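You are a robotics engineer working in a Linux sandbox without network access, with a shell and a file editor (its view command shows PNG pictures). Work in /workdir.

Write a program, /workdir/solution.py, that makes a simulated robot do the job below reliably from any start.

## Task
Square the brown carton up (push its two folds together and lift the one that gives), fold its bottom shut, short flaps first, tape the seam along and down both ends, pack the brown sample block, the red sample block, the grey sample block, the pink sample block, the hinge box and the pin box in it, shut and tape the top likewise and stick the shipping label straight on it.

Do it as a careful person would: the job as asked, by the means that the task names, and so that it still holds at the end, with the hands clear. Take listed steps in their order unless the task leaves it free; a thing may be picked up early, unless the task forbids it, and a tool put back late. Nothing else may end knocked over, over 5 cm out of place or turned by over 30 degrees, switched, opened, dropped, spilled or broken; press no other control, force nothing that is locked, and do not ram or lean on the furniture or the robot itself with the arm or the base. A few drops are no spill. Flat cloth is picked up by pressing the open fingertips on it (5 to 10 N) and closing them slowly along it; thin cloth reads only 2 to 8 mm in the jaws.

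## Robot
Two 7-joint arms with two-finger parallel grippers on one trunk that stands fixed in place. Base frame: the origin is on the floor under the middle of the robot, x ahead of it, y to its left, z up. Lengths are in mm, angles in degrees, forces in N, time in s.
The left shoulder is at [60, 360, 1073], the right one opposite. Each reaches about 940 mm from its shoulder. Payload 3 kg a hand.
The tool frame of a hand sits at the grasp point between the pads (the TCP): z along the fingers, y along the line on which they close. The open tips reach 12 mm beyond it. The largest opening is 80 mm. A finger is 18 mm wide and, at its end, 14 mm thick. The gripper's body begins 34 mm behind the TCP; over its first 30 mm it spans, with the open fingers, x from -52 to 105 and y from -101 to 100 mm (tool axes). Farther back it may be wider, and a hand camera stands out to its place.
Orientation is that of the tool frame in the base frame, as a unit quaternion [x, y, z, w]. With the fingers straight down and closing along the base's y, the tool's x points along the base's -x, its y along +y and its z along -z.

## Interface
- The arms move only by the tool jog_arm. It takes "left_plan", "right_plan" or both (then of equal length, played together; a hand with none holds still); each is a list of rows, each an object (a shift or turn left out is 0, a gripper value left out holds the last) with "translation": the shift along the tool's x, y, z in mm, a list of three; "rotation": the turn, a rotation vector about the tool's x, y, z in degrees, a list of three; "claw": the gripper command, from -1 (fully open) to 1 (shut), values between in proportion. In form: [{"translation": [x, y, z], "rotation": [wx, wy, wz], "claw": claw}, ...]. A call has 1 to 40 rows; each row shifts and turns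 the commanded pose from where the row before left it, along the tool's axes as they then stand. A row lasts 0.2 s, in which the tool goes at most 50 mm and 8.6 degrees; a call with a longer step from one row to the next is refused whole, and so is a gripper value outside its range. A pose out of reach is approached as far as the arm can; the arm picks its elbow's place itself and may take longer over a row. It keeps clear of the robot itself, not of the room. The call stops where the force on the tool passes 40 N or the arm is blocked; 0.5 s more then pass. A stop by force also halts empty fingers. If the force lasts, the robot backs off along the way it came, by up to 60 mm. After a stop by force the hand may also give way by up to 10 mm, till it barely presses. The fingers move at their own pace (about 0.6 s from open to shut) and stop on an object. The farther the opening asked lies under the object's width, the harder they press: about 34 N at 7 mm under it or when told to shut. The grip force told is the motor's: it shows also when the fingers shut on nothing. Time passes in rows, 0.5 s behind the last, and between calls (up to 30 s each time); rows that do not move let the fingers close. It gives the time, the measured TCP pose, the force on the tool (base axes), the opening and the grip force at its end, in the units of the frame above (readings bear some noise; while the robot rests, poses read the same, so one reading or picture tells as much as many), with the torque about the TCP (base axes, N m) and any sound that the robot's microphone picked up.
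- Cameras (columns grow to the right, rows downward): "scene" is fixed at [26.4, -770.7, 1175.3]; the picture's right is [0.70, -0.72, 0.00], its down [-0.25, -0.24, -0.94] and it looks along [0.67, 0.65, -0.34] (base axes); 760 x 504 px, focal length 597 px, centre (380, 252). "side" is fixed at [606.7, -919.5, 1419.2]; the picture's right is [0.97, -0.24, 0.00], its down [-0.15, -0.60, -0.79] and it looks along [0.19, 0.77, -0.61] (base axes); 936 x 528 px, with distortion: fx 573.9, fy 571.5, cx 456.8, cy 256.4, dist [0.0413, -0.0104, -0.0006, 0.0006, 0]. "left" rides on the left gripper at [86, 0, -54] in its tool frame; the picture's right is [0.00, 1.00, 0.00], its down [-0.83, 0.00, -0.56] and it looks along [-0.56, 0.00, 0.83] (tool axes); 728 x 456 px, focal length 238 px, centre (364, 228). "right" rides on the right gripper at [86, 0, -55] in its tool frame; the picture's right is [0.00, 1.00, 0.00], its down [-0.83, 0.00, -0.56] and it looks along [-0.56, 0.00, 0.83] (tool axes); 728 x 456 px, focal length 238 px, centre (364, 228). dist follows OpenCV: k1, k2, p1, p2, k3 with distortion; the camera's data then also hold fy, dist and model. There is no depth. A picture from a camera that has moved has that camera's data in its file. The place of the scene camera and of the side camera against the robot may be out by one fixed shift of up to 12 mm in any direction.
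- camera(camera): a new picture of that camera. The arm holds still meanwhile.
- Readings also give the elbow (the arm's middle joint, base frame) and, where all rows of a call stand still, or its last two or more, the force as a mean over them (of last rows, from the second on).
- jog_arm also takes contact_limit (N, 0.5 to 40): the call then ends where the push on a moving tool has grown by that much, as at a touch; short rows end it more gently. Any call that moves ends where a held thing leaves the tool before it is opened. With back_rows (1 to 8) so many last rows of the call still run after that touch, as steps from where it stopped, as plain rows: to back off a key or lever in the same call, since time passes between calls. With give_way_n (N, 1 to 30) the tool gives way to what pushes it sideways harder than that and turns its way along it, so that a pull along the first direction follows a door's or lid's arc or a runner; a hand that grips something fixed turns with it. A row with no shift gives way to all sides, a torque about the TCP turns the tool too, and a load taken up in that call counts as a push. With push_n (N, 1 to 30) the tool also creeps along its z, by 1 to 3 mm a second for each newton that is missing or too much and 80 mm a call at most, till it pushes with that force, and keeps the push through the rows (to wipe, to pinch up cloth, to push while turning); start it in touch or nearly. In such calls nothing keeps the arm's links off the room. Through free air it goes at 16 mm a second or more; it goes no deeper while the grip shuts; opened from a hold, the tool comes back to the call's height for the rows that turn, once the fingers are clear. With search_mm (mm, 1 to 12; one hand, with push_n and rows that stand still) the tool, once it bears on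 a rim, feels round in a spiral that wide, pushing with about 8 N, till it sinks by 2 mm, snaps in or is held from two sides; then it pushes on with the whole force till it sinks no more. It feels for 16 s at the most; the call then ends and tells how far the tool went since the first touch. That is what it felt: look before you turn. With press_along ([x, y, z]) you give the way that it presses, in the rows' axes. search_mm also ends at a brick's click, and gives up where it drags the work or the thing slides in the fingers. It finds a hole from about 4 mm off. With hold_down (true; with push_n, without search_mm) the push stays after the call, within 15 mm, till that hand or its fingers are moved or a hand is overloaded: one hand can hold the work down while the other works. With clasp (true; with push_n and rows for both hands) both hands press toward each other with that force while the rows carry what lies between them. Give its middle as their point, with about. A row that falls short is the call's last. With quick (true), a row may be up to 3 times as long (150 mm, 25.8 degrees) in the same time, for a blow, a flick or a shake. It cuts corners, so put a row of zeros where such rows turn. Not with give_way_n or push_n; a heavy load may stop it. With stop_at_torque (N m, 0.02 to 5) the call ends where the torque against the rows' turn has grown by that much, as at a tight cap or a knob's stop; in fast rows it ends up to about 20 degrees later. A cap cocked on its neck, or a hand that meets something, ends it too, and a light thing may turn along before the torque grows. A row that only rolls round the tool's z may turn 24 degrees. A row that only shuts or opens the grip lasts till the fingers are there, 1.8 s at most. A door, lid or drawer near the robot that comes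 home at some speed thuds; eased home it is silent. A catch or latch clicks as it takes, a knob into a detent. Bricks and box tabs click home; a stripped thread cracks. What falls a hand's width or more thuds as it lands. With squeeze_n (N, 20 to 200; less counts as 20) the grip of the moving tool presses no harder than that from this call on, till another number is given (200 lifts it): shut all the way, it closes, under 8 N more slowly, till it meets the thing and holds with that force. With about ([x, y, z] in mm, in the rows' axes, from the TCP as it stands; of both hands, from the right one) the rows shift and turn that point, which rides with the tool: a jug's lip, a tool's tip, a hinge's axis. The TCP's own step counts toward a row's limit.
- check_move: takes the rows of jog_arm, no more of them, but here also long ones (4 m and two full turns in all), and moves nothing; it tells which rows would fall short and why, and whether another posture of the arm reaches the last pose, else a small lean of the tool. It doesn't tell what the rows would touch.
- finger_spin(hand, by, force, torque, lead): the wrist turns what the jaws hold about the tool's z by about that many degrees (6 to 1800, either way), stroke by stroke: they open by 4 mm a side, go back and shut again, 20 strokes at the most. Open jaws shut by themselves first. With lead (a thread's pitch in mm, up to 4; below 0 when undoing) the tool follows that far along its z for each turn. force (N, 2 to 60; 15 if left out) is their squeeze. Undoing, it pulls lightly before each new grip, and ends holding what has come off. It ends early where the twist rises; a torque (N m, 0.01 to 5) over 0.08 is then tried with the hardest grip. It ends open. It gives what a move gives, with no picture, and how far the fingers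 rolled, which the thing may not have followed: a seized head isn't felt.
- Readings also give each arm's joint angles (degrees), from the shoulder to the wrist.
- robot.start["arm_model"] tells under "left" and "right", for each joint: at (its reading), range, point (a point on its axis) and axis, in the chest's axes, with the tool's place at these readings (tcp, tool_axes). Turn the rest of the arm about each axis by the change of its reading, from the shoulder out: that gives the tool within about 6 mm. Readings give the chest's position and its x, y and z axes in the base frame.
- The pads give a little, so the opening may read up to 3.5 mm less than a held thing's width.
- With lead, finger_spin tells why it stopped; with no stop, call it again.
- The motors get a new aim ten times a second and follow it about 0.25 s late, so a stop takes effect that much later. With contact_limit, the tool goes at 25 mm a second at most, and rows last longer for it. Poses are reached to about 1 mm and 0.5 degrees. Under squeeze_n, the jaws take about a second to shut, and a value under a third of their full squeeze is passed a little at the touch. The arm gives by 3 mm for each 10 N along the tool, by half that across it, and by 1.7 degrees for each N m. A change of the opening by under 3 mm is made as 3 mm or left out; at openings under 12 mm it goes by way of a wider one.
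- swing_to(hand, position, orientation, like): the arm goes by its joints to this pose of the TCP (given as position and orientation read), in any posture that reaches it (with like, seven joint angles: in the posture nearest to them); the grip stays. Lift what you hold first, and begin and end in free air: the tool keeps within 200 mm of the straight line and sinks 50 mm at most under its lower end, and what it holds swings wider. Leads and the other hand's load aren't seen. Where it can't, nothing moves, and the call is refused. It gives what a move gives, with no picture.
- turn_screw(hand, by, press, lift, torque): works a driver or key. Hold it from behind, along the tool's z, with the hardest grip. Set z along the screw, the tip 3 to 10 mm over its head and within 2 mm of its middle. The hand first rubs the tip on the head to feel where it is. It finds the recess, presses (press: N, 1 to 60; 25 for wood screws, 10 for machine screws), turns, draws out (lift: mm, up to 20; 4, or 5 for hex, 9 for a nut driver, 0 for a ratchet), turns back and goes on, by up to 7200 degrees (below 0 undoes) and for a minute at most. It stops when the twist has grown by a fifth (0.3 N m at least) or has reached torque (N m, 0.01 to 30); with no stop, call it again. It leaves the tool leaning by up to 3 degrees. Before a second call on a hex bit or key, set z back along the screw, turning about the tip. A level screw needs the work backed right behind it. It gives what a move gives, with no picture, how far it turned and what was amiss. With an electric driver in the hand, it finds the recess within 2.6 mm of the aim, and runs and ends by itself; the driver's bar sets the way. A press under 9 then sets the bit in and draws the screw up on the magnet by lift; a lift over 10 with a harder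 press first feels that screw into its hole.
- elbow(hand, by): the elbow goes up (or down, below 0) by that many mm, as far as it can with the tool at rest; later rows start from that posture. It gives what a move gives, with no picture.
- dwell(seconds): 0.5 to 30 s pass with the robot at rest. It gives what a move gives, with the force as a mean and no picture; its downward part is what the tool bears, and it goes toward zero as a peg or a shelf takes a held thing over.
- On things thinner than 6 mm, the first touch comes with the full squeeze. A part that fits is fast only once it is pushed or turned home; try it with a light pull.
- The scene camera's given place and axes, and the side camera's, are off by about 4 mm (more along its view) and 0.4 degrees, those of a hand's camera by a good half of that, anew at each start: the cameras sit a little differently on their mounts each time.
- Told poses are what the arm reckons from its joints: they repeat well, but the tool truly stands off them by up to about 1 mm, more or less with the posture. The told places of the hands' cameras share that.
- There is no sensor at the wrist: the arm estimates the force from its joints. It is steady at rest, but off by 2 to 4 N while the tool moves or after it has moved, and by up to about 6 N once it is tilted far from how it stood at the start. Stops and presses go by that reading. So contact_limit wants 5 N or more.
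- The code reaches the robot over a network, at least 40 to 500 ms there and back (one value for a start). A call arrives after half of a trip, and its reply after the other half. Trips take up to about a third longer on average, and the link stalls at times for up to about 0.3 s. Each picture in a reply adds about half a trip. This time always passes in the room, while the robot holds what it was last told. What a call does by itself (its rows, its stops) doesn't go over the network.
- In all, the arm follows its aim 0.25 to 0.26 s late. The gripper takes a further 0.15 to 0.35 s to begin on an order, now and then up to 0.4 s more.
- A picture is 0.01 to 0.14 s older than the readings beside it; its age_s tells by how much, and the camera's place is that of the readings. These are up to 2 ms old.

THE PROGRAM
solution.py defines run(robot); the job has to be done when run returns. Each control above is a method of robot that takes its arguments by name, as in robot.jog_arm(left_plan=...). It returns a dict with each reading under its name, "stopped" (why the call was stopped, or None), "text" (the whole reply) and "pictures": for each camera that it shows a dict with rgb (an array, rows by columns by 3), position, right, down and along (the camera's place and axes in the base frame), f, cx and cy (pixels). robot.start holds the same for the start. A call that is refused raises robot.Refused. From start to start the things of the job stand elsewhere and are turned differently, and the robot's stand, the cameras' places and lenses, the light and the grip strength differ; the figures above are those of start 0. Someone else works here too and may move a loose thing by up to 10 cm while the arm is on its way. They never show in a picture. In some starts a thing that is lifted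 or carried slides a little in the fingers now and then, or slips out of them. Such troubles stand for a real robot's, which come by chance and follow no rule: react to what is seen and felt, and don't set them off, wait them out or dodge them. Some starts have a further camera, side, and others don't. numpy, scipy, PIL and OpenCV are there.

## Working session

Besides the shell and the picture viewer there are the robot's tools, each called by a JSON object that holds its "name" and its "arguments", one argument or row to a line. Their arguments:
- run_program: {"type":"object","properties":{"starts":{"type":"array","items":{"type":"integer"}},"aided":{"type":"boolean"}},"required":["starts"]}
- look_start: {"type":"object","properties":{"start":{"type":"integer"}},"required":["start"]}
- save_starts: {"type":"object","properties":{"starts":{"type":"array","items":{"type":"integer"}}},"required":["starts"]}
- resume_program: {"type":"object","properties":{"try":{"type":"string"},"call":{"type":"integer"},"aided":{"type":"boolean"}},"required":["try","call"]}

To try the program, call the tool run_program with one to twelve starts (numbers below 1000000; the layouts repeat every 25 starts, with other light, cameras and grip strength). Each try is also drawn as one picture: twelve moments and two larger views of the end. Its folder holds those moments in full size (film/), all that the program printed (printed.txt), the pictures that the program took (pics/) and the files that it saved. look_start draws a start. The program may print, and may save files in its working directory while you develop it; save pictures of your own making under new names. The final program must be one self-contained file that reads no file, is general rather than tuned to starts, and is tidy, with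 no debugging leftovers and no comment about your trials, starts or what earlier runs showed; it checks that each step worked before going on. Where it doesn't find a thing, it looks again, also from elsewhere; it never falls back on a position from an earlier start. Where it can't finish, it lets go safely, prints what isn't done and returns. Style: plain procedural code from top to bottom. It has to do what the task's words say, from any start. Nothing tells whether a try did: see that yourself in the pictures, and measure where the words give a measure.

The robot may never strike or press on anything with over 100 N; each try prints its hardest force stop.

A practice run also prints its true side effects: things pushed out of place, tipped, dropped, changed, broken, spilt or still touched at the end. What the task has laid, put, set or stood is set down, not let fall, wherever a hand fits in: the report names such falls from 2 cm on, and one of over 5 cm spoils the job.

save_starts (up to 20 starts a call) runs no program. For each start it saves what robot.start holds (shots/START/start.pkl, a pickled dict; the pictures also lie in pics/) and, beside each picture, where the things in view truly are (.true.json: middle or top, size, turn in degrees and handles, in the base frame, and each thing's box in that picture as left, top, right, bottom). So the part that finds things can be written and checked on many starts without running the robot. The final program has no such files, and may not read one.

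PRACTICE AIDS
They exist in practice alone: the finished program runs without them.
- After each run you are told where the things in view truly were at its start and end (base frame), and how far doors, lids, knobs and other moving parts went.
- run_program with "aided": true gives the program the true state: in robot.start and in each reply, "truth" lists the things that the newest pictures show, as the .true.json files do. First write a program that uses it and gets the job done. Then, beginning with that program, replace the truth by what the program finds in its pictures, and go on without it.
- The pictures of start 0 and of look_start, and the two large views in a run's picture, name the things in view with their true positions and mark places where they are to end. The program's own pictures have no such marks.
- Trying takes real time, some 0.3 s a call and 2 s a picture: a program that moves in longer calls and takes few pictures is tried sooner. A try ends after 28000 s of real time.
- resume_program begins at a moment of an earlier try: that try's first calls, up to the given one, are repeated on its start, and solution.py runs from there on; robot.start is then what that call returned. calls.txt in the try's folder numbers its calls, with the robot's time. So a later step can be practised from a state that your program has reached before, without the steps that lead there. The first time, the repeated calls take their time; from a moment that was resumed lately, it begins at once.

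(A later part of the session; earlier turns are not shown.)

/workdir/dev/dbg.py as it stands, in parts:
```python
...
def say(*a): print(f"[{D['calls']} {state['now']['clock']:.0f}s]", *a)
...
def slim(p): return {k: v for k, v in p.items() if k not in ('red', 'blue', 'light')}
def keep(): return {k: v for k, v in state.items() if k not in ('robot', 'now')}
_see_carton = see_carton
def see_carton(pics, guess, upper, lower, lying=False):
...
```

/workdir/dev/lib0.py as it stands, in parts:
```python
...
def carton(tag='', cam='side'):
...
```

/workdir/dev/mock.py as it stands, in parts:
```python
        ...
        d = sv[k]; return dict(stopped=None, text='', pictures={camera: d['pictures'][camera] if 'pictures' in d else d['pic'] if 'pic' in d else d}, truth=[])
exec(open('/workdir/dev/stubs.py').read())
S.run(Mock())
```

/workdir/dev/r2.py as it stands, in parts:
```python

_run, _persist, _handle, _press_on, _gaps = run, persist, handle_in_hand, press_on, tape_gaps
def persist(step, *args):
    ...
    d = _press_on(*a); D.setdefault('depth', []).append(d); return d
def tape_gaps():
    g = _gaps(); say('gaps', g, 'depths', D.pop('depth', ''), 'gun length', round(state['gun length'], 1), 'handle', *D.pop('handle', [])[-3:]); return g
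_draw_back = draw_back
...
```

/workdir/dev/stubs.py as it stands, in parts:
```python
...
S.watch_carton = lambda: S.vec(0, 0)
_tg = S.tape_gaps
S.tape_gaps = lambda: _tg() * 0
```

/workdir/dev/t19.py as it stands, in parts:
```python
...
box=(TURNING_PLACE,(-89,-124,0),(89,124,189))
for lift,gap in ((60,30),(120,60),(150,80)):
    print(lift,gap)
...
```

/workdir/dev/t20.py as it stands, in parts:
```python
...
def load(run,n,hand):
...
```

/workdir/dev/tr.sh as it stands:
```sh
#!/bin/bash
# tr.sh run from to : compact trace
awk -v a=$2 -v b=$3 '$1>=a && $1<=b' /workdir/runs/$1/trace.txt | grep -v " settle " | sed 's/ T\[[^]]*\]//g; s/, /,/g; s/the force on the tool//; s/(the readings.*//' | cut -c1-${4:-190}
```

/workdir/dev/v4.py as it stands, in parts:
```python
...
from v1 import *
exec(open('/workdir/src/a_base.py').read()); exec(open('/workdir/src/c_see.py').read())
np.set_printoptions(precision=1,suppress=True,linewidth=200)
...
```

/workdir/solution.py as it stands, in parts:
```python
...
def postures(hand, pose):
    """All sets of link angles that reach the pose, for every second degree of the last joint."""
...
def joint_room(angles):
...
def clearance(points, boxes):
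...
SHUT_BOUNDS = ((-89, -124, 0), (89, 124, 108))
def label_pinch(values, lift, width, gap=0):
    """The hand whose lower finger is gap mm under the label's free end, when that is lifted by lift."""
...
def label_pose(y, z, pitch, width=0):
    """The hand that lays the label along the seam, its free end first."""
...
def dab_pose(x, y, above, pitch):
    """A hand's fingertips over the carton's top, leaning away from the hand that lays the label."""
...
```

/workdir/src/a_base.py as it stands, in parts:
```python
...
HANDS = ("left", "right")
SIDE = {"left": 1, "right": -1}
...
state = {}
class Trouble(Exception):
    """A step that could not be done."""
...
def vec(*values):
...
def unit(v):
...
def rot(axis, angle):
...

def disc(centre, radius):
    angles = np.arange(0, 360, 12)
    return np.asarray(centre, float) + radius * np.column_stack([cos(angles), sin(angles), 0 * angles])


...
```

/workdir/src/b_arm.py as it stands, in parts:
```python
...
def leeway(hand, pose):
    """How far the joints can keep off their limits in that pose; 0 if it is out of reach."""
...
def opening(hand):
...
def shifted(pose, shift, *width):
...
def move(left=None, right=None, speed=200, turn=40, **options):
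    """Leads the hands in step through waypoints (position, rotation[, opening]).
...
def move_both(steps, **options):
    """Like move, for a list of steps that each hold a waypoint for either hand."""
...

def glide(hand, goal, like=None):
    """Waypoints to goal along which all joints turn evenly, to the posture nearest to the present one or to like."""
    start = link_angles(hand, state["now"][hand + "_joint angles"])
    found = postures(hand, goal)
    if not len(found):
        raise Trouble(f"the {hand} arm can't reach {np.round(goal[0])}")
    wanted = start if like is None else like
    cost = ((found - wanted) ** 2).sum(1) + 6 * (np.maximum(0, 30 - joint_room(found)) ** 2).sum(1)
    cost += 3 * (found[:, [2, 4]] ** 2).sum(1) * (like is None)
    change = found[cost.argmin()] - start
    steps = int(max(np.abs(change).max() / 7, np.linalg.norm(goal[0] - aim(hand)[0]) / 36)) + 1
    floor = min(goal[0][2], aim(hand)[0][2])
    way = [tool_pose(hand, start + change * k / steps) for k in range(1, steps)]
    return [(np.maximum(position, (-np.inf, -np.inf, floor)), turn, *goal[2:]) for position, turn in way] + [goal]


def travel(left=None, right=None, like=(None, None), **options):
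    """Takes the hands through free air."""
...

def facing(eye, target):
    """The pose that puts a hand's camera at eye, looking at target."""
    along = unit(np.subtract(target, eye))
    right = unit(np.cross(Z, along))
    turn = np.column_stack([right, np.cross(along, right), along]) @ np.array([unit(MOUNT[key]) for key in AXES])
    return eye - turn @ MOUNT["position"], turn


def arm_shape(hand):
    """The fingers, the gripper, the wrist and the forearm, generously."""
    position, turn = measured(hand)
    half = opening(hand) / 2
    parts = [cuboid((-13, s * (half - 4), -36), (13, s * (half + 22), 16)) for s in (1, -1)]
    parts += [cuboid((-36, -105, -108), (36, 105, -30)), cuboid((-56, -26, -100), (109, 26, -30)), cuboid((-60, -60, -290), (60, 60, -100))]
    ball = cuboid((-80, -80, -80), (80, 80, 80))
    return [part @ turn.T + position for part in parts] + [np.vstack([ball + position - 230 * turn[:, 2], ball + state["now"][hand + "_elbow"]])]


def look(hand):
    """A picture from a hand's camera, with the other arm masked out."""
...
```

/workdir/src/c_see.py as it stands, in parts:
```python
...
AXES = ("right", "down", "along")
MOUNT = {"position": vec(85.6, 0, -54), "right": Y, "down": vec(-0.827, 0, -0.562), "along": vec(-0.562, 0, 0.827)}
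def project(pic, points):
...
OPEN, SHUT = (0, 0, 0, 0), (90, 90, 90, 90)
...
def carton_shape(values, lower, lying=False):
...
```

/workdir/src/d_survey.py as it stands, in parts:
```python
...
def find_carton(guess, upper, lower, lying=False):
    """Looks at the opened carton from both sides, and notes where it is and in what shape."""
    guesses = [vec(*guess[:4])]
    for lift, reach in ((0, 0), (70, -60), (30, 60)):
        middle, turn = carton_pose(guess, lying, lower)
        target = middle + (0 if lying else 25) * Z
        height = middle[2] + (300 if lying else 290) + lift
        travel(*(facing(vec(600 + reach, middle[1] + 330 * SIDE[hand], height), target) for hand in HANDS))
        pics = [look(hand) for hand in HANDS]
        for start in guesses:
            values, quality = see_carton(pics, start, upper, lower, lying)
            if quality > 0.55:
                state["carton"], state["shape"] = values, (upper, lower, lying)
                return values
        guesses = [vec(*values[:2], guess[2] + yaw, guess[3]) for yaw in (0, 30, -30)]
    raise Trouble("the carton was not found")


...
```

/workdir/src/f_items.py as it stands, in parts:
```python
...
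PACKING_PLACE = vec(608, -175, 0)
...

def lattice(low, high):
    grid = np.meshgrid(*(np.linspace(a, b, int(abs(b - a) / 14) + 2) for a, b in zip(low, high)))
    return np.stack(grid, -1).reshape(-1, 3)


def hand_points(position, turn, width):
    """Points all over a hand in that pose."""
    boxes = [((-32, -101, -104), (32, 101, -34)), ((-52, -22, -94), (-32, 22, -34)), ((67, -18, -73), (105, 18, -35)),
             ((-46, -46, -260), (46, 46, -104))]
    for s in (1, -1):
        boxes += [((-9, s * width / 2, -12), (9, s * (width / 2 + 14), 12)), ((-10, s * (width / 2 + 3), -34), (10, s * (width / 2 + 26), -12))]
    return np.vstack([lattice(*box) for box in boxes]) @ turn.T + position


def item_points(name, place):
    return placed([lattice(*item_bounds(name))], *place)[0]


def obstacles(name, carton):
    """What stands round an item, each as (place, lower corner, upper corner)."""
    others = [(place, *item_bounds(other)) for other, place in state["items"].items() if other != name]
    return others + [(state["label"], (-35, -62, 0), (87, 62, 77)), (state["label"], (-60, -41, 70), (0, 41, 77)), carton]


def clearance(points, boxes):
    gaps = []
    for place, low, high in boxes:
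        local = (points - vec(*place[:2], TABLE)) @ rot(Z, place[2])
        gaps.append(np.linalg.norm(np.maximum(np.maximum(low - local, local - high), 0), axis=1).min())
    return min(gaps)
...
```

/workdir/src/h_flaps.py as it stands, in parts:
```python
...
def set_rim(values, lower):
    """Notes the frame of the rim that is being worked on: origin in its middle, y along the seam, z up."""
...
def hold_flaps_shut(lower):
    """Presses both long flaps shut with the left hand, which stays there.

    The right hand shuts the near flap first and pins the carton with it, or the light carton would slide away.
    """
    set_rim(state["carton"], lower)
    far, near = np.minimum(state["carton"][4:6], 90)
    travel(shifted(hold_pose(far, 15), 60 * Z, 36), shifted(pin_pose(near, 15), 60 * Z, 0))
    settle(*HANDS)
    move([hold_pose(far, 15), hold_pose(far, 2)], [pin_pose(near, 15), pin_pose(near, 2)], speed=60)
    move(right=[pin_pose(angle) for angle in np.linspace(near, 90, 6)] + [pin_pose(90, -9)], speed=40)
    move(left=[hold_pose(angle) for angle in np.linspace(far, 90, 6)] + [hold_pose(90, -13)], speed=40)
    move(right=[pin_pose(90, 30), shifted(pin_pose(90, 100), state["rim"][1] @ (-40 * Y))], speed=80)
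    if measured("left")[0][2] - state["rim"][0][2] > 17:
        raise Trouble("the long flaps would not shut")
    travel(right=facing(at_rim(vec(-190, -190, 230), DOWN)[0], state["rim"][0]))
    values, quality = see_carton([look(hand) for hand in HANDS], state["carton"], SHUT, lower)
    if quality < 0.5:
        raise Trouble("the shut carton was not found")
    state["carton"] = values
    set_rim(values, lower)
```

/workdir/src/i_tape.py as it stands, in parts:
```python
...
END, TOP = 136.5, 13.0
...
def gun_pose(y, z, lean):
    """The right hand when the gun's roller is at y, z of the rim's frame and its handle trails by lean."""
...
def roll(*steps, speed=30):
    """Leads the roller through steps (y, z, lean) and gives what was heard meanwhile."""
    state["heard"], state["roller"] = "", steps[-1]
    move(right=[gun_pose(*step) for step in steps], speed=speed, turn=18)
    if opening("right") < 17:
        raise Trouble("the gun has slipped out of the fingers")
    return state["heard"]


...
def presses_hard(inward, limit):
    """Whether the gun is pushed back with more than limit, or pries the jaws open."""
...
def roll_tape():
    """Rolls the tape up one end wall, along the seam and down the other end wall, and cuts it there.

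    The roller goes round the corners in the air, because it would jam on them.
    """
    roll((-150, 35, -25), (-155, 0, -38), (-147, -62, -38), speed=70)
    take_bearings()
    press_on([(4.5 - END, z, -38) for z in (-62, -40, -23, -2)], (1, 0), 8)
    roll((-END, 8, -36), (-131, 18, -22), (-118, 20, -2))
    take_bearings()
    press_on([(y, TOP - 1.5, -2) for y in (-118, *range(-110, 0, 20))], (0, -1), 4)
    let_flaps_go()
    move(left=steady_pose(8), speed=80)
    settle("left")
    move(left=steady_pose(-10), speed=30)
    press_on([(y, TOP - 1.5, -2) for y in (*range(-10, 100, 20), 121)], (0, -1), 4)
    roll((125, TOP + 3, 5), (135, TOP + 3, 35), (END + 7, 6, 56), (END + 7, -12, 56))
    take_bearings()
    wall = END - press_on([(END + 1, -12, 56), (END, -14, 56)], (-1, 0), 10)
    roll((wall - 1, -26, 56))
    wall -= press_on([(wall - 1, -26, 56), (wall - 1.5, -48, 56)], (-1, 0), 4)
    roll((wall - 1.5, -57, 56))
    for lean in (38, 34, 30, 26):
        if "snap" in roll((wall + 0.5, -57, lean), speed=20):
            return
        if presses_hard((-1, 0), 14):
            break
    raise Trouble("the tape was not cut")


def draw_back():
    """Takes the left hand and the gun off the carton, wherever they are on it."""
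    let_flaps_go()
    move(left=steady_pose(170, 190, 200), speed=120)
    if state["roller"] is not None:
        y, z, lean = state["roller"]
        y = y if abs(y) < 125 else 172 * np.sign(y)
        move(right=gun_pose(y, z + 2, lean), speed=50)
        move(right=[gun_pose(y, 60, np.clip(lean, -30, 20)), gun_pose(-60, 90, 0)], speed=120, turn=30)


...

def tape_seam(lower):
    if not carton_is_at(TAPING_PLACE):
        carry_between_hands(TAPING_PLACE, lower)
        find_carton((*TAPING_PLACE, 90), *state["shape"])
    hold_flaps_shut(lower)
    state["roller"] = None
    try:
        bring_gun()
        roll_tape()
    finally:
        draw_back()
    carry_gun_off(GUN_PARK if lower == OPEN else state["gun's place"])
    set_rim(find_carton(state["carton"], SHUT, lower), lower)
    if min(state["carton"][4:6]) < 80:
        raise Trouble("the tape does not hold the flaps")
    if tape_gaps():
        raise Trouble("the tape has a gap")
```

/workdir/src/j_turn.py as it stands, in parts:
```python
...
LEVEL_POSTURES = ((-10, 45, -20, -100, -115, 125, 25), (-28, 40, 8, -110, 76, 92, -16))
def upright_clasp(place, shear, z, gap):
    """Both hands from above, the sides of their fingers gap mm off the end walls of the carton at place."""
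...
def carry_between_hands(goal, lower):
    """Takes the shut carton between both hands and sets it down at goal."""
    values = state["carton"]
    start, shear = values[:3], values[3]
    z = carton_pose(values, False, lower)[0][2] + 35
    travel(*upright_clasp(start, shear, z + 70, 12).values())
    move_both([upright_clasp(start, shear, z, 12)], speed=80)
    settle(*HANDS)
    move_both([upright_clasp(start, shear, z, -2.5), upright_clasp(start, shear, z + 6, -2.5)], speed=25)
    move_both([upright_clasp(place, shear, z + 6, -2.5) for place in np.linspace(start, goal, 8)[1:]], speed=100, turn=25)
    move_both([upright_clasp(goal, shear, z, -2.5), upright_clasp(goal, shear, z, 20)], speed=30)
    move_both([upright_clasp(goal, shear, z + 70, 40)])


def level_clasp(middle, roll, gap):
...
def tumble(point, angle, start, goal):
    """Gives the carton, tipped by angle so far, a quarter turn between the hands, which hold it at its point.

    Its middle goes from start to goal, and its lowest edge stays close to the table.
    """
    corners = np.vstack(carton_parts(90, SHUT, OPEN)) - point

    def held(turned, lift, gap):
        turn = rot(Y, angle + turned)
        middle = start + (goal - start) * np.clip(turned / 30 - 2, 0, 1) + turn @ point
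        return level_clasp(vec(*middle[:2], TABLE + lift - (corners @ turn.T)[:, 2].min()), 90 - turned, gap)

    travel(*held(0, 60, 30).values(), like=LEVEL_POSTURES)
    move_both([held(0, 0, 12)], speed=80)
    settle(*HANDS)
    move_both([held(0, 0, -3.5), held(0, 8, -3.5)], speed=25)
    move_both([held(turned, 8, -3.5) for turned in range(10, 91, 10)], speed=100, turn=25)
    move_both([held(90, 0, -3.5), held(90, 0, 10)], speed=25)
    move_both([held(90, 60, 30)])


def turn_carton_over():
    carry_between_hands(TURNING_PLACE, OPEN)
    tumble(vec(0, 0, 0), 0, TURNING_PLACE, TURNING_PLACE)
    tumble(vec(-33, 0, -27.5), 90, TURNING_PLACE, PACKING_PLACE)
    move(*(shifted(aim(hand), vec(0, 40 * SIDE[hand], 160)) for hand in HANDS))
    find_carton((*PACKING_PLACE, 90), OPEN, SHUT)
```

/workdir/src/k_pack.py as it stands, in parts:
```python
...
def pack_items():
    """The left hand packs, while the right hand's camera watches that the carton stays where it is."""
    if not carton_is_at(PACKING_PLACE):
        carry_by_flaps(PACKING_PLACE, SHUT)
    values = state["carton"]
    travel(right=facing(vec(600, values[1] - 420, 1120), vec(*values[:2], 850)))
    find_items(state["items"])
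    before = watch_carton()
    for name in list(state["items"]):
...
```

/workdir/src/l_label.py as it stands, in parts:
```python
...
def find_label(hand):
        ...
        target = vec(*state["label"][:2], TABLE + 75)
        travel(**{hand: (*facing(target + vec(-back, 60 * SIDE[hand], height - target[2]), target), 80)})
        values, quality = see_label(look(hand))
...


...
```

```bash
cd /workdir && python3 - <<'E'
p='src/b_arm.py'; s=open(p).read()
a=s.index('def facing'); b=s.index('def arm_shape')
s=s[:a]+'''def facing(hand, eye, target):
    """A pose that puts a hand's camera at eye, or as near to it as the arm can, looking at target."""
    for shift in sorted(lattice((-60, -60, 0), (60, 60, 90), 30), key=np.linalg.norm):
        along = unit(target - eye - shift)
        right = unit(np.cross(Z, along))
        turn = np.column_stack([right, np.cross(along, right), along]) @ np.array([unit(MOUNT[key]) for key in AXES])
        pose = eye + shift - turn @ MOUNT["position"], turn
        if leeway(hand, pose) > 20:
            return pose
    raise Trouble(f"the {hand} hand's camera can't be brought to {np.round(eye)}")


'''+s[b:]
s=s.replace('''def glide(hand, goal, like=None):
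    """Waypoints to goal along which all joints turn evenly, to the posture nearest to the present one or to like."""''','''def hand_points(position, turn, width):
    """Points all over a hand in that pose."""
    boxes = [((-32, -101, -104), (32, 101, -34)), ((-52, -22, -94), (-32, 22, -34)), ((67, -18, -73), (105, 18, -35)),
             ((-46, -46, -260), (46, 46, -104))]
    for s in (1, -1):
        boxes += [((-9, s * width / 2, -12), (9, s * (width / 2 + 14), 12)), ((-10, s * (width / 2 + 3), -34), (10, s * (width / 2 + 26), -12))]
    return np.vstack([lattice(*box) for box in boxes]) @ turn.T + position


def depth_in_carton(pose):
    """How far a hand in that pose would have to be raised to keep well clear of the opened carton."""
    if not state["shape"]:
        return 0
    values = state["carton"]
    corners, points = (points @ rot(Z, values[2]) for points in (np.vstack(carton_shape(values, *state["shape"][1:])), hand_points(*pose, 80)))
    low, high = corners.min(0) - 20, corners.max(0) + 20
    return (high[2] - points[((points > low) & (points < high)).all(1), 2]).max(initial=0)


def glide(hand, goal, like=None):
    """Waypoints to goal along which all joints turn evenly, to the posture nearest to the present one or to like.

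    Where that way would sag or graze the carton, it is raised.
    """''')
s=s.replace('''    return [(np.maximum(position, (-np.inf, -np.inf, floor)), turn, *goal[2:]) for position, turn in way] + [goal]
''','''    way = [(np.maximum(position, (-np.inf, -np.inf, floor)), turn) for position, turn in way]
    depths, ks = vec(*map(depth_in_carton, way)), np.arange(1, steps)
    lifts = [min((depths - 15 * np.abs(ks - k)).max(), 35 * k, 35 * (steps - k)) for k in ks]
    return [shifted(pose, lift * Z, *goal[2:]) for pose, lift in zip(way, lifts)] + [goal]
''')
open(p,'w').write(s)

p='src/f_items.py'; s=open(p).read()
a=s.index('def lattice'); b=s.index('def item_points')
s=s[:a]+s[b:]
open(p,'w').write(s)
p='src/a_base.py'; s=open(p).read()
s=s.replace('''def disc(''','''def lattice(low, high, step=13):
    grid = np.meshgrid(*(np.linspace(a, b, int(np.ceil(abs(b - a) / step)) + 1) for a, b in zip(low, high)))
    return np.stack(grid, -1).reshape(-1, 3)


def disc(''')
open(p,'w').write(s)

def sub(p,*pairs):
    s=open(p).read()
    for a,b in pairs:
        assert a in s,(p,a)
        s=s.replace(a,b)
    open(p,'w').write(s)
sub('src/d_survey.py',('facing(vec(600','facing(hand, vec(600'),('''        pics = [look(hand) for hand in HANDS]
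        for start''','''        state["views"] = [look(hand) for hand in HANDS]
        for start'''),('see_carton(pics, start','see_carton(state["views"], start'))
sub('src/h_flaps.py',('facing(at_rim','facing("right", at_rim'))
sub('src/k_pack.py',('facing(vec(600','facing("right", vec(600'))
sub('src/l_label.py',('facing(target +','facing(hand, target +'))
s=open('src/i_tape.py').read()
a=s.index('def tape_gaps'); b=s.index('def tape_seam')
s=s[:a]+'''def shows_tape(pic, y, z):
    """Whether the spot y, z of the rim's frame looks more orange than the card beside it."""
    origin, axes = state["rim"]
    spots = project(pic, origin + vec(*((x, y, z) for x in (0, -55, 55))) @ axes.T).astype(np.float32)
    middle, *beside = cv2.remap(cv2.blur(pic["red"] - pic["blue"], (5, 5)), spots[None, :, 0], spots[None, :, 1], cv2.INTER_LINEAR)[0]
    return middle > np.mean(beside) + 0.13


def tape_is_whole():
    origin, axes = state["rim"]
    travel(right=facing("right", origin + axes @ vec(-150, -270, 130), origin - 30 * Z))
    spots = [(y, 0) for y in range(10, 120, 20)] + [(123.5, z) for z in (-12, -28, -46)]
    pics = {hand: look(hand) for hand in HANDS}
    return all(shows_tape(pics[hand], SIDE[hand] * y, z) for hand in HANDS for y, z in spots)


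'''+s[b:]
open('src/i_tape.py','w').write(s)
sub('src/i_tape.py',('if tape_gaps():','if not tape_is_whole():'),
('''    if opening("right") < 17:
        raise Trouble("the gun has slipped out of the fingers")''','''    if not 17 < opening("right") < 25:
        raise Trouble("the gun has slipped in the fingers")'''),
('(4.5 - END, z, -38)','(3.5 - END, z, -38)'),
('''    roll((wall - 1.5, -57, 56))
    for lean in (38, 34, 30, 26):
        if "snap" in roll((wall + 0.5, -57, lean), speed=20):
            return
        if presses_hard((-1, 0), 14):
            break
''','''    for deeper in (1.5, 3.5, 5.5):
        if "snap" in roll((wall - deeper, -55, 56), (wall - deeper, -55, 39), speed=20) or "snap" in roll((wall - deeper, -55, 36)):
            return
'''),
('''        y = y if abs(y) < 125 else 172 * np.sign(y)
        move(right=gun_pose(y, z + 2, lean), speed=50)
''','''        if abs(y) > 125:
            y = 172 * np.sign(y)
            move(right=gun_pose(y, z + 2, lean), speed=50)
'''))
sub('src/j_turn.py',('travel(*held(0, 60, 30).values(), like=LEVEL_POSTURES)','travel(*held(0, 60 if angle else 130, 30 if angle else 70).values(), like=LEVEL_POSTURES)'),
('''    move_both([upright_clasp(goal, shear, z + 70, 40)])
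''','''    move_both([upright_clasp(goal, shear, z + 70, 40)])
    state["carton"] = vec(*goal, *values[3:])
'''),
('''    find_carton((*PACKING_PLACE, 90), OPEN, SHUT)
''','''    values = find_carton((*PACKING_PLACE, 90), OPEN, SHUT)
    set_rim(values, OPEN)
    if sum(shows_tape(pic, y, 0) for pic in state["views"] for y in range(-90, 91, 30)) > 10:
        state["shape"] = (SHUT, OPEN, False)
        raise Trouble("the carton is still bottom up")
'''))
sub('src/m_run.py')if 0 else 0
sub('dev/r2.py',('press_on, tape_gaps','press_on, tape_is_whole'),('def tape_gaps','def tape_is_whole'),("say('gaps'","say('whole'"))
sub('dev/stubs.py',('''_tg = S.tape_gaps
S.tape_gaps = lambda: _tg() * 0''','''_tg = S.tape_is_whole
S.tape_is_whole = lambda: _tg() or True'''))
sub('dev/dbg.py',("if k not in ('robot', 'now')","if k not in ('robot', 'now', 'views')"))
E
bash dev/mk.sh dbg.py r2.py && time bash dev/dry.sh 13; sed -i "s/^box=/state['shape']=(SHUT,OPEN,False); state['carton']=vec(*TURNING_PLACE,90,90,90,90,90)\nbox=/; s/((60,30),(120,60),(150,80))/((60,30),(130,70))/" dev/t19.py; python3 dev/t19.py
```

```text
built 1730
   WARN ('draw_back', 1323) right limit [-59.  92. 117. -89. 125. 213.  10.] at [ 732. -315. 1192.]
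[138 284s] after cut: handle [0. 0.] o 22
   WARN ('carry_gun_off', 768) right limit [-57.  85. 106. -78. 145. 210.  -8.] at [ 763. -331. 1172.]
   WARN ('carry_gun_off', 768) right jump [-41.  99. 111. -46. 117. 206. -70.] -> [-51.  74.  75. -76.  82. 178.   2.] at [ 897. -455.  990.]
[150 307s] whole False depths [0, 0, 0, 0, 0] gun length 175.0 handle [0. 0.] [0. 0.] [0. 0.]
[383 739s] after cut: handle [0. 0.] o 22
[394 759s] whole False depths [0, 0, 0, 0, 0] gun length 175.0 handle [0. 0.] [0. 0.] [0. 0.]
[405 780s] label in hand 0.24251321
The carton is packed, taped and labelled.
60 30
left 23 [43, 31, 29, 29, 29, 30, 29, 29, 28, 24, 28, 28, 28, 29, 26, 28, 28, 22, 31, 30, 33, 17, 29]
right 12 [40, 28, 28, 25, 23, 18, 20, 21, 19, 20, 22, 29]
[52, 63]
130 70
left 22 [53, 48, 43, 39, 35, 31, 31, 33, 32, 32, 29, 28, 29, 32, 33, 34, 38, 42, 48, 56, 65, 77]
right 12 [55, 56, 58, 59, 59, 56, 53, 51, 52, 54, 62, 77]
[56, 65]
real	0m7.049s
user	0m6.959s
sys	0m0.206s
```

```bash
cd /workdir && python3 dev/mock.py 13 2>&1 | grep WARN | cut -c1-200 | head -20
```

```text
   WARN ('open_carton', 1056) left limit [  0.  96. -79. -63.  83. 117. -16.] at [ 655. -149.  758.]
   WARN ('open_carton', 1057) left limit [ -3.  97. -79. -59.  80. 121. -14.] at [ 655. -174.  758.]
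   WARN ('roll', 1232) right limit [ -74.   96.  105. -141.   43.  205.  100.] at [ 630. -223. 1114.]
   WARN ('roll', 1232) right jump [ -73.   88.   98. -153.   11.  213.  118.] -> [ -92.   39.  108. -141.  132.  151.   34.] at [ 573. -172. 1115.]
   WARN ('draw_back', 1323) right limit [-59.  92. 117. -89. 125. 213.  10.] at [ 732. -315. 1192.]
   WARN ('carry_gun_off', 768) right limit [-57.  85. 106. -78. 145. 210.  -8.] at [ 763. -331. 1172.]
   WARN ('carry_gun_off', 768) right jump [-41.  99. 111. -46. 117. 206. -70.] -> [-51.  74.  75. -76.  82. 178.   2.] at [ 897. -455.  990.]
   WARN ('tumble', 1406) right jump [  -9.   32.  -23. -109.   83.   75.  -10.] -> [ -37.   30.    8. -109.   76.   83.   -4.] at [ 640. -447. 1006.]
   WARN ('tumble', 1406) left limit [  35.   99.  -83. -114.  -40.  181.   -6.] at [602. -78. 904.]
   WARN ('tumble', 1407) left limit [  34.   97.  -85. -108.  -72.  177.   36.] at [612. -77. 906.]
   WARN ('tumble', 1409) left limit [  30.   97.  -80. -103.  -76.  172.   40.] at [612. -94. 862.]
   WARN ('fold_short_flaps', 1144) left limit [  -9.   46.  -53.  -86.   38.  112. -162.] at [ 522. -167.  970.]
   WARN ('fold_short_flaps', 1145) left limit [ -10.   46.  -52.  -86.   38.  114. -162.] at [ 522. -167.  953.]
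   WARN ('fold_short_flaps', 1146) left limit [ -13.   49.  -48.  -85.   39.  116. -162.] at [ 528. -173.  919.]
```

{"name": "run_program", "arguments": {
  "starts": [13,17,20],
  "aided": true
}}

```text
start 13: the program ran to its end; ended at 873 s after 431 calls; force stops 0; side effects: none; picture: runs/073_start13/film.png
truly, at the start (base frame, mm): brown carton middle [740.0, -123.0, 742.0], turned -90.0 degrees; sample block middle [619.0, 150.0, 751.0], turned -170.0 degrees; brown carton inside top [695.0, -123.0, 828.0], turned -90.0 degrees; sample block middle [591.0, 262.0, 751.0], turned 110.0 degrees; sample block middle [785.0, 60.0, 751.0], turned 94.0 degrees; sample block middle [670.0, 77.0, 751.0], turned -177.0 degrees; hinge box middle [667.0, 296.0, 756.0], turned 96.0 degrees; pin box middle [731.0, 179.0, 756.0], turned -153.0 degrees; shipping label middle [913.0, 89.0, 815.0], turned -109.0 degrees; brown carton back bottom flap middle [646.0, -293.0, 752.0], turned to 0.0 degrees (shut 90.0, open 0.0); brown carton right bottom flap middle [650.0, -328.0, 745.0], turned to -0.0 degrees (shut 90.0, open 0.0); brown carton back wall middle [740.0, -293.0, 752.0], turned to 178.0 degrees (shut 90.0, open 0.0); brown carton front bottom flap middle [646.0, -123.0, 742.0], turned to 0.0 degrees (shut 90.0, open 0.0); brown carton left bottom flap middle [650.0, -88.0, 749.0], turned to 0.0 degrees (shut 90.0, open 0.0); brown carton right wall middle [740.0, -328.0, 745.0], turned to 2.0 degrees (shut 90.0, open 0.0); brown carton left wall middle [740.0, -88.0, 749.0], turned to 2.0 degrees (shut 90.0, open 0.0)
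truly, at the end (base frame, mm): brown carton middle [696.0, -172.0, 792.0], turned -90.0 degrees; sample block middle [651.0, -174.0, 755.0], turned 180.0 degrees; brown carton inside top [609.0, -172.0, 748.0], turned -90.0 degrees; sample block middle [567.0, -174.0, 755.0], turned 0.0 degrees; sample block middle [915.0, 234.0, 751.0], turned 92.0 degrees; sample block middle [599.0, 30.0, 751.0], turned -90.0 degrees; hinge box middle [580.0, 301.0, 756.0], turned 90.0 degrees; pin box middle [580.0, 406.0, 756.0], turned 91.0 degrees; shipping label middle [913.0, 89.0, 815.0], turned -109.0 degrees; brown carton right top flap middle [609.0, -297.0, 882.0], turned to 0.4 degrees (shut 90.0, open 0.0); brown carton left top flap middle [609.0, -53.0, 882.0], turned to -0.2 degrees (shut 90.0, open 0.0); brown carton right wall middle [609.0, -297.0, 792.0], turned to 87.8 degrees (shut 90.0, open 0.0); brown carton back top flap middle [523.0, -179.0, 886.0], turned to 1.2 degrees (shut 90.0, open 0.0); brown carton front top flap middle [695.0, -172.0, 886.0], turned to 0.4 degrees (shut 90.0, open 0.0); brown carton left wall middle [609.0, -54.0, 792.0], turned to 87.8 degrees (shut 90.0, open 0.0); label feeder middle [938.0, 80.0, 777.0], turned -109.0 degrees
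truly, parts that move: brown carton back bottom flap turns from 90 (shut) to 0 (open) degrees: 0 at the start, -2.8 to 90.3 on the way, 90.3 at the end; brown carton right bottom flap turns from 90 (shut) to 0 (open) degrees: -0 at the start, -0.4 to 172 on the way, 90 at the end; brown carton back wall turns from 90 (shut) to 0 (open) degrees: 178 at the start, 84.5 to 178 on the way, 92.2 at the end; brown carton front bottom flap turns from 90 (shut) to 0 (open) degrees: 0 at the start, 0 to 90.3 on the way, 90.2 at the end; brown carton left bottom flap turns from 90 (shut) to 0 (open) degrees: 0 at the start, -0.6 to 172 on the way, 90 at the end; brown carton right wall turns from 90 (shut) to 0 (open) degrees: 2 at the start, 2 to 95.5 on the way, 87.8 at the end; brown carton left wall turns from 90 (shut) to 0 (open) degrees: 2 at the start, 2 to 95.5 on the way, 87.8 at the end; brown carton right top flap turns from 90 (shut) to 0 (open) degrees: -0 at the start, -0 to 0.4 on the way, 0.4 at the end
[144 324s] after cut: handle [2.3 0.2] o 22.1
[155 347s] whole True depths [0, 0, 0, 0, 0] gun length 172.6 handle [-4.6 -4.8] [-5.  -5.1] [-3.3 -5.7]
pack_items: there is no room to get at the grey sample block
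pack_items: there is no room to get at the grey sample block
pack_items: there is no room to get at the grey sample block
pack_items: there is no room to get at the grey sample block
Stopped, because it went wrong four times. Not done: pack it, carry it to the taping place, fold the top's short flaps, fold the top's long flaps, tape the top, stick the label on, put the tape gun back.
[431 873s] tape_seam@155 park_gun@157 turn_carton_over@183

start 17: the program ran to its end; ended at 988 s after 502 calls; force stops 0; side effects: sp label is still touched; picture: runs/073_start17/film.png
truly, at the start (base frame, mm): brown carton middle [721.0, -156.0, 742.0], turned -99.0 degrees; sample block middle [654.0, 56.0, 751.0], turned -95.0 degrees; brown carton inside top [677.0, -149.0, 828.0], turned -99.0 degrees; sample block middle [614.0, 287.0, 751.0], turned -131.0 degrees; sample block middle [771.0, 45.0, 751.0], turned 140.0 degrees; sample block middle [676.0, 171.0, 751.0], turned -158.0 degrees; hinge box middle [781.0, 240.0, 756.0], turned 17.0 degrees; pin box middle [765.0, 149.0, 756.0], turned -95.0 degrees; shipping label middle [898.0, 123.0, 815.0], turned -83.0 degrees; brown carton left bottom flap middle [638.0, -106.0, 749.0], turned to 0.0 degrees (shut 90.0, open 0.0); brown carton front bottom flap middle [628.0, -140.0, 742.0], turned to 0.0 degrees (shut 90.0, open 0.0); brown carton left wall middle [726.0, -121.0, 749.0], turned to 2.0 degrees (shut 90.0, open 0.0); brown carton back bottom flap middle [600.0, -308.0, 752.0], turned to 0.0 degrees (shut 90.0, open 0.0); brown carton back wall middle [693.0, -324.0, 752.0], turned to 178.0 degrees (shut 90.0, open 0.0); brown carton right bottom flap middle [598.0, -343.0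, 745.0], turned to -0.0 degrees (shut 90.0, open 0.0); brown carton left top flap middle [815.0, -136.0, 749.0], turned to 0.0 degrees (shut 90.0, open 0.0)
truly, at the end (base frame, mm): brown carton middle [748.0, -194.0, 792.0], turned -39.0 degrees; sample block middle [722.0, -230.0, 754.0], turned 51.0 degrees; brown carton inside top [693.0, -261.0, 748.0], turned -39.0 degrees; sample block middle [668.0, -296.0, 754.0], turned 51.0 degrees; sample block middle [722.0, -230.0, 776.0], turned 51.0 degrees; sample block middle [667.0, -296.0, 776.0], turned 50.0 degrees; hinge box middle [721.0, -231.0, 803.0], turned 51.0 degrees; pin box middle [668.0, -296.0, 803.0], turned -129.0 degrees; shipping label middle [568.0, 110.0, 1042.0], turned 0.0 degrees; brown carton front top flap middle [721.0, -227.0, 843.0], turned to 90.3 degrees (shut 90.0, open 0.0); brown carton right top flap middle [756.0, -314.0, 839.0], turned to 90.6 degrees (shut 90.0, open 0.0); brown carton left top flap middle [635.0, -213.0, 838.0], turned to 91.3 degrees (shut 90.0, open 0.0); brown carton back top flap middle [671.0, -299.0, 843.0], turned to 90.2 degrees (shut 90.0, open 0.0); brown carton right wall middle [790.0, -340.0, 792.0], turned to 87.7 degrees (shut 90.0, open 0.0); brown carton left wall middle [601.0, -187.0, 792.0], turned to 87.7 degrees (shut 90.0, open 0.0); brown carton front bottom flap middle [721.0, -227.0, 742.0], turned to 90.0 degrees (shut 90.0, open 0.0)
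truly, parts that move: brown carton left bottom flap turns from 90 (shut) to 0 (open) degrees: 0 at the start, -0.4 to 172 on the way, 90.7 at the end; brown carton front bottom flap turns from 90 (shut) to 0 (open) degrees: 0 at the start, 0 to 90.4 on the way, 90 at the end; brown carton left wall turns from 90 (shut) to 0 (open) degrees: 2 at the start, 2 to 94.1 on the way, 87.7 at the end; brown carton back bottom flap turns from 90 (shut) to 0 (open) degrees: 0 at the start, -3 to 90.4 on the way, 90 at the end; brown carton back wall turns from 90 (shut) to 0 (open) degrees: 178 at the start, 85.9 to 178 on the way, 92.3 at the end; brown carton right bottom flap turns from 90 (shut) to 0 (open) degrees: -0 at the start, -0.4 to 172 on the way, 91.4 at the end; brown carton left top flap turns from 90 (shut) to 0 (open) degrees: 0 at the start, -0.5 to 172 on the way, 91.3 at the end; brown carton right wall turns from 90 (shut) to 0 (open) degrees: 2 at the start, 2 to 94.1 on the way, 87.7 at the end
fold_short_flaps: a short flap stands up again
[157 337s] after cut: handle [0.5 0.5] o 22.0
[168 359s] whole True depths [0, 0, 0, 4, 0] gun length 173.3 handle [-3.4 -5.6] [-3.3 -5.4] [-3.5 -5.4]
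[445 888s] after cut: handle [0.9 1.1] o 22.0
[457 911s] whole True depths [0, 0, 0, 4, 0] gun length 173.4 handle [-4.  -5.8] [-4.2 -6.2] [-3.6 -5.4]
[468 933s] label in hand -0.15066673
stick_label: the right arm can't reach [ 769. -376.  969.]
stick_label: the left arm can't reach [878. -81. 971.]
stick_label: the label was not found on its feeder
stick_label: the label was not found on its feeder
Stopped, because it went wrong four times. Not done: stick the label on, put the tape gun back.
[502 988s] fold_short_flaps2@379 fold_long_flaps2@386 tape_seam2@457

start 20: the program ran to its end; ended at 986 s after 469 calls; force stops 0; side effects: sp label on the floor; picture: runs/073_start20/film.png
truly, at the start (base frame, mm): brown carton middle [735.0, -155.0, 742.0], turned -90.0 degrees; sample block middle [601.0, 45.0, 751.0], turned -87.0 degrees; brown carton inside top [690.0, -155.0, 828.0], turned -90.0 degrees; sample block middle [579.0, 230.0, 751.0], turned -178.0 degrees; sample block middle [772.0, 46.0, 751.0], turned -28.0 degrees; sample block middle [707.0, 159.0, 751.0], turned -133.0 degrees; hinge box middle [583.0, 132.0, 756.0], turned 24.0 degrees; pin box middle [816.0, 215.0, 756.0], turned -18.0 degrees; shipping label middle [865.0, 75.0, 815.0], turned -90.0 degrees; brown carton front bottom flap middle [641.0, -155.0, 742.0], turned to 0.0 degrees (shut 90.0, open 0.0); brown carton back bottom flap middle [641.0, -325.0, 752.0], turned to 0.0 degrees (shut 90.0, open 0.0); brown carton left bottom flap middle [645.0, -120.0, 749.0], turned to 0.0 degrees (shut 90.0, open 0.0); brown carton right bottom flap middle [645.0, -360.0, 745.0], turned to -0.0 degrees (shut 90.0, open 0.0); brown carton back wall middle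 [735.0, -325.0, 752.0], turned to 178.0 degrees (shut 90.0, open 0.0); brown carton left wall middle [735.0, -120.0, 749.0], turned to 2.0 degrees (shut 90.0, open 0.0); brown carton right wall middle [735.0, -360.0, 745.0], turned to 2.0 degrees (shut 90.0, open 0.0)
truly, at the end (base frame, mm): brown carton middle [693.0, -266.0, 792.0], turned -53.0 degrees; brown carton inside top [624.0, -318.0, 748.0], turned -53.0 degrees; sample block middle [589.0, -347.0, 755.0], turned 37.0 degrees; sample block middle [656.0, -294.0, 776.0], turned 37.0 degrees; sample block middle [589.0, -348.0, 776.0], turned 37.0 degrees; hinge box middle [656.0, -295.0, 803.0], turned -142.0 degrees; pin box middle [588.0, -347.0, 803.0], turned -144.0 degrees; shipping label middle [493.0, -98.0, 0.0], turned 22.0 degrees; brown carton front top flap middle [658.0, -292.0, 843.0], turned to 90.3 degrees (shut 90.0, open 0.0); leaflet middle [1084.0, -290.0, 873.0], turned -90.0 degrees; brown carton right top flap middle [672.0, -385.0, 839.0], turned to 90.7 degrees (shut 90.0, open 0.0); brown carton left top flap middle [579.0, -257.0, 838.0], turned to 91.2 degrees (shut 90.0, open 0.0); brown carton back top flap middle [593.0, -350.0, 843.0], turned to 90.2 degrees (shut 90.0, open 0.0); brown carton right wall middle [699.0, -418.0, 792.0], turned to 87.7 degrees (shut 90.0, open 0.0); brown carton front bottom flap middle [658.0, -292.0, 742.0], turned to 90.0 degrees (shut 90.0, open 0.0); label feeder middle [891.0, 75.0, 777.0], turned -90.0 degrees
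truly, parts that move: brown carton front bottom flap turns from 90 (shut) to 0 (open) degrees: 0 at the start, 0 to 90.4 on the way, 90 at the end; brown carton back bottom flap turns from 90 (shut) to 0 (open) degrees: 0 at the start, -3.1 to 90.4 on the way, 90 at the end; brown carton left bottom flap turns from 90 (shut) to 0 (open) degrees: 0 at the start, -0.2 to 172 on the way, 91.9 at the end; brown carton right bottom flap turns from 90 (shut) to 0 (open) degrees: -0 at the start, -0.1 to 172 on the way, 91.6 at the end; brown carton back wall turns from 90 (shut) to 0 (open) degrees: 178 at the start, 85.9 to 178 on the way, 92.3 at the end; brown carton left wall turns from 90 (shut) to 0 (open) degrees: 2 at the start, 2 to 94.1 on the way, 87.7 at the end; brown carton right wall turns from 90 (shut) to 0 (open) degrees: 2 at the start, 2 to 94.1 on the way, 87.7 at the end; brown carton right top flap turns from 90 (shut) to 0 (open) degrees: -0 at the start, -0 to 172 on the way, 90.7 at the end
fold_short_flaps: a short flap stands up again
[156 353s] after cut: handle [-0.1 -0.8] o 22.0
[167 375s] whole True depths [0, 0, 0, 2, 0] gun length 170.2 handle [-1.3 -5.1] [-1.1 -5.2] [-1.4 -5.4]
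[403 864s] after cut: handle [1.4 1.7] o 22.1
[414 887s] whole True depths [0, 0, 0, 4, 0] gun length 174.3 handle [-5.7 -6.2] [-6. -6.] [-5.4 -6. ]
[425 910s] label in hand 0.05771044
stick_label: the right arm can't reach [ 768. -373.  969.]
stick_label: the left arm can't reach [ 942. -217.  971.]
stick_label: the label was not found on its feeder
stick_label: the label was not found on its feeder
Stopped, because it went wrong four times. Not done: stick the label on, put the tape gun back.
[469 986s] fold_short_flaps2@337 fold_long_flaps2@344 tape_seam2@414
```

View /workdir/runs/073_start17/film.png

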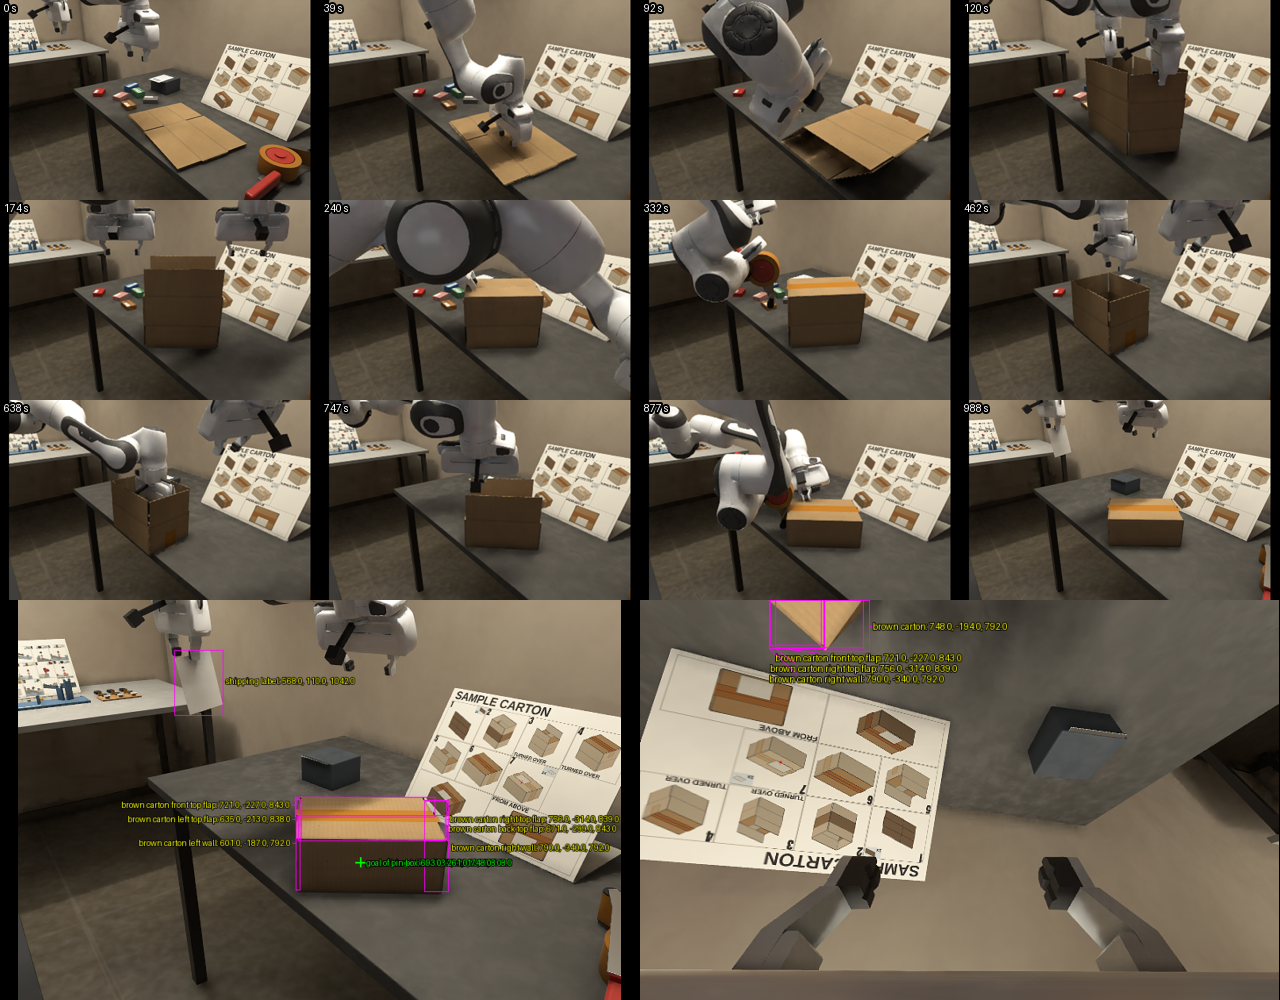

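```bash
cd /workdir
bash dev/tr.sh 073_start17 457 476 200; ls runs/073_start17/pics/*.png | tail -18 | xargs -n1 basename | tr '\n' ' '
```

```text
458 916.8 stick_label [540,-600,1099] F[-1.8,1.1,-0.1] o50.4 q[-40,-3,13,118,1,65,-28]  
459 919.0 find_label [784,157,977] F[0.7,-0.6,1.4] o79.9 q[-8,38,29,86,-23,48,12]  
461 922.6 take_label [832,117,971] F[-0.9,-0.8,1.5] o40.0 q[4,42,16,85,-70,26,-12]  
462 924.4 take_label [831,116,832] F[-1.1,-1.4,2.1] o40.0 q[11,56,7,78,-83,19,3]  
464 926.9 take_label [851,120,821] F[-1.2,-0.9,2.5] o40.0 q[10,60,8,72,-80,20,-2]  
465 929.3 take_label [851,119,844] F[4.2,-0.8,1.5] o0.4 q[9,57,9,74,-79,20,-2]  
466 930.1 take_label [850,119,844] F[-0.5,-2.1,0.8] o0.4 q[9,57,9,74,-79,20,-2]  
467 932.9 take_label [800,113,992] F[-1.5,-1.4,1.4] o0.4 q[5,35,16,93,-70,26,-10]  
469 934.7 back_off [800,113,1080] F[-1.4,-1.9,1.5] o0.4 q[2,28,21,92,-59,31,-22]  
471 938.6 find_carton [627,-27,1058] F[1.2,-0.5,0.0] o0.4 q[-10,26,49,101,-10,48,-35] | [628,-500,1058] F[-1.4,-0.5,-0.9] o50.4 q[-35,8,17,112,18,63,-100]  
474 942.5 stick_label [540,-600,1100] F[0.0,1.7,-0.8] o50.4 q[-37,-3,10,118,0,65,-26]  
475 944.7 find_label [784,158,977] F[-0.6,-1.7,1.9] o79.9 q[-2,37,22,86,-17,47,9]  
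506_right.png 508_left.png 509_right.png 512_left.png 521_left.png 525_left.png 526_right.png 529_left.png 533_left.png 534_right.png 537_right.png 539_right.png 541_right.png 545_left.png 546_right.png 550_right.png 552_right.png 554_right.png 
```

```bash
cd /workdir && cat > dev/t21.py <<'E'
exec(open('/workdir/solution.py').read().split('# ======== debug layer')[0])
np.set_printoptions(precision=0,suppress=True,linewidth=200)
L=np.load('/workdir/tmp/labels.npy')
def good(hand,pose):
    f=postures(hand,pose); f=f[(np.abs(f[:,2])<70)&(np.abs(f[:,4])<120)&(f[:,1]>-30)]
    return joint_room(f).min(1).max(initial=0)
def score(place,hand):
    other=HANDS[hand=='left']; worst=[99,99,99,99]
    for d in ((0,0,0),(8,-8,3),(8,8,-3)):
        v=vec(*(place+vec(*d)),90); set_rim(v+(0,0,180*(hand=='right'),0),SHUT)
        a=min(good(other,dab_pose(-40,y,z,60)) for y,z in ((-130,110),(-42,-4),(-60,160)))
        b=min(good(hand,label_pose(*s)) for s in ((5,140,45),(42,28,48),(110,160,48)))
        set_rim(v,SHUT); c=min(good('right',dab_pose(-SIDE[hand]*40,y,z,80)) for y in (-50,50) for z in (-4,120))
        e=min(good(h,upright_clasp(v[:3],90,z,g)[h]) for h in HANDS for z,g in ((828,-2),(900,40)))
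        worst=np.minimum(worst,(a,b,c,e))
    return worst
if __name__=='__main__':
  for v in L:
    st=label_pinch(v,0,40,8); 
    l=[min(good(h,p) for p in (st,label_pinch(v,30,0),shifted(st,rot(Z,v[2])@(-20*X)+150*Z))) for h in HANDS]
    if l[0]<25 or v[1]<0: print(v,np.array(l))
  for place in ((640,-240,0),(635,-200,0),(635,-300,0),(635,-350,0),(640,-240,15),(650,-240,25),(640,-300,20),(628,-318,35),(635,-120,0)):
    place=vec(*place)
    cl=[clearance(hand_points(*label_pinch(v,0,40,8))+rot(Z,v[2])@(-20*X),[(place,*SHUT_BOUNDS)]) for v in L]
    print(place,score(place,'left'),score(place,'right'),'blocked',[(i,round(c)) for i,c in enumerate(cl) if c<15])
E
python3 dev/t21.py
```

```text
[ 891. -122.   26.] [ 0. 39.]
[865. -25.   0.] [34. 26.]
[895. -65. -19.] [23. 26.]
[879.  -8. -17.] [34. 26.]
[880. -65. -22.] [28. 30.]
[861. -14. -16.] [36. 28.]
[891.  45.  30.] [24. 28.]
[ 640. -240.    0.] [51. 44. 49. 45.] [35. 65. 64. 45.] blocked [(1, 0)]
[ 635. -200.    0.] [49. 45. 49. 51.] [42. 66. 64. 51.] blocked [(1, 0), (7, 12), (15, 0), (18, 7)]
[ 635. -300.    0.] [51. 42. 47. 35.] [ 0. 65. 63. 35.] blocked [(1, 0)]
[ 635. -350.    0.] [53. 35. 48.  0.] [ 0. 63. 64.  0.] blocked [(1, 0)]
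[ 640. -240.   15.] [58. 42. 51. 49.] [42. 59. 65. 49.] blocked [(1, 0)]
[ 650. -240.   25.] [64. 42. 53. 50.] [43. 53. 62. 50.] blocked [(1, 0)]
[ 640. -300.   20.] [61. 44. 49. 41.] [33. 56. 64. 41.] blocked [(1, 0)]
[ 628. -318.   35.] [64. 40. 45. 42.] [37. 42. 59. 42.] blocked []
[ 635. -120.    0.] [48. 45. 53. 56.] [51. 65. 60. 56.] blocked [(0, 0), (1, 0), (2, 0), (3, 0), (4, 0), (7, 0), (8, 0), (9, 2), (11, 0), (12, 0), (14, 0), (15, 0), (18, 0), (19, 0), (22, 0), (23, 0)]
```

```bash
cd /workdir && python3 dev/mont.py tmp/m.png 2 0.9 runs/073_start17/pics/521_left.png runs/073_start17/pics/512_left.png
```

```text
(no output)
```

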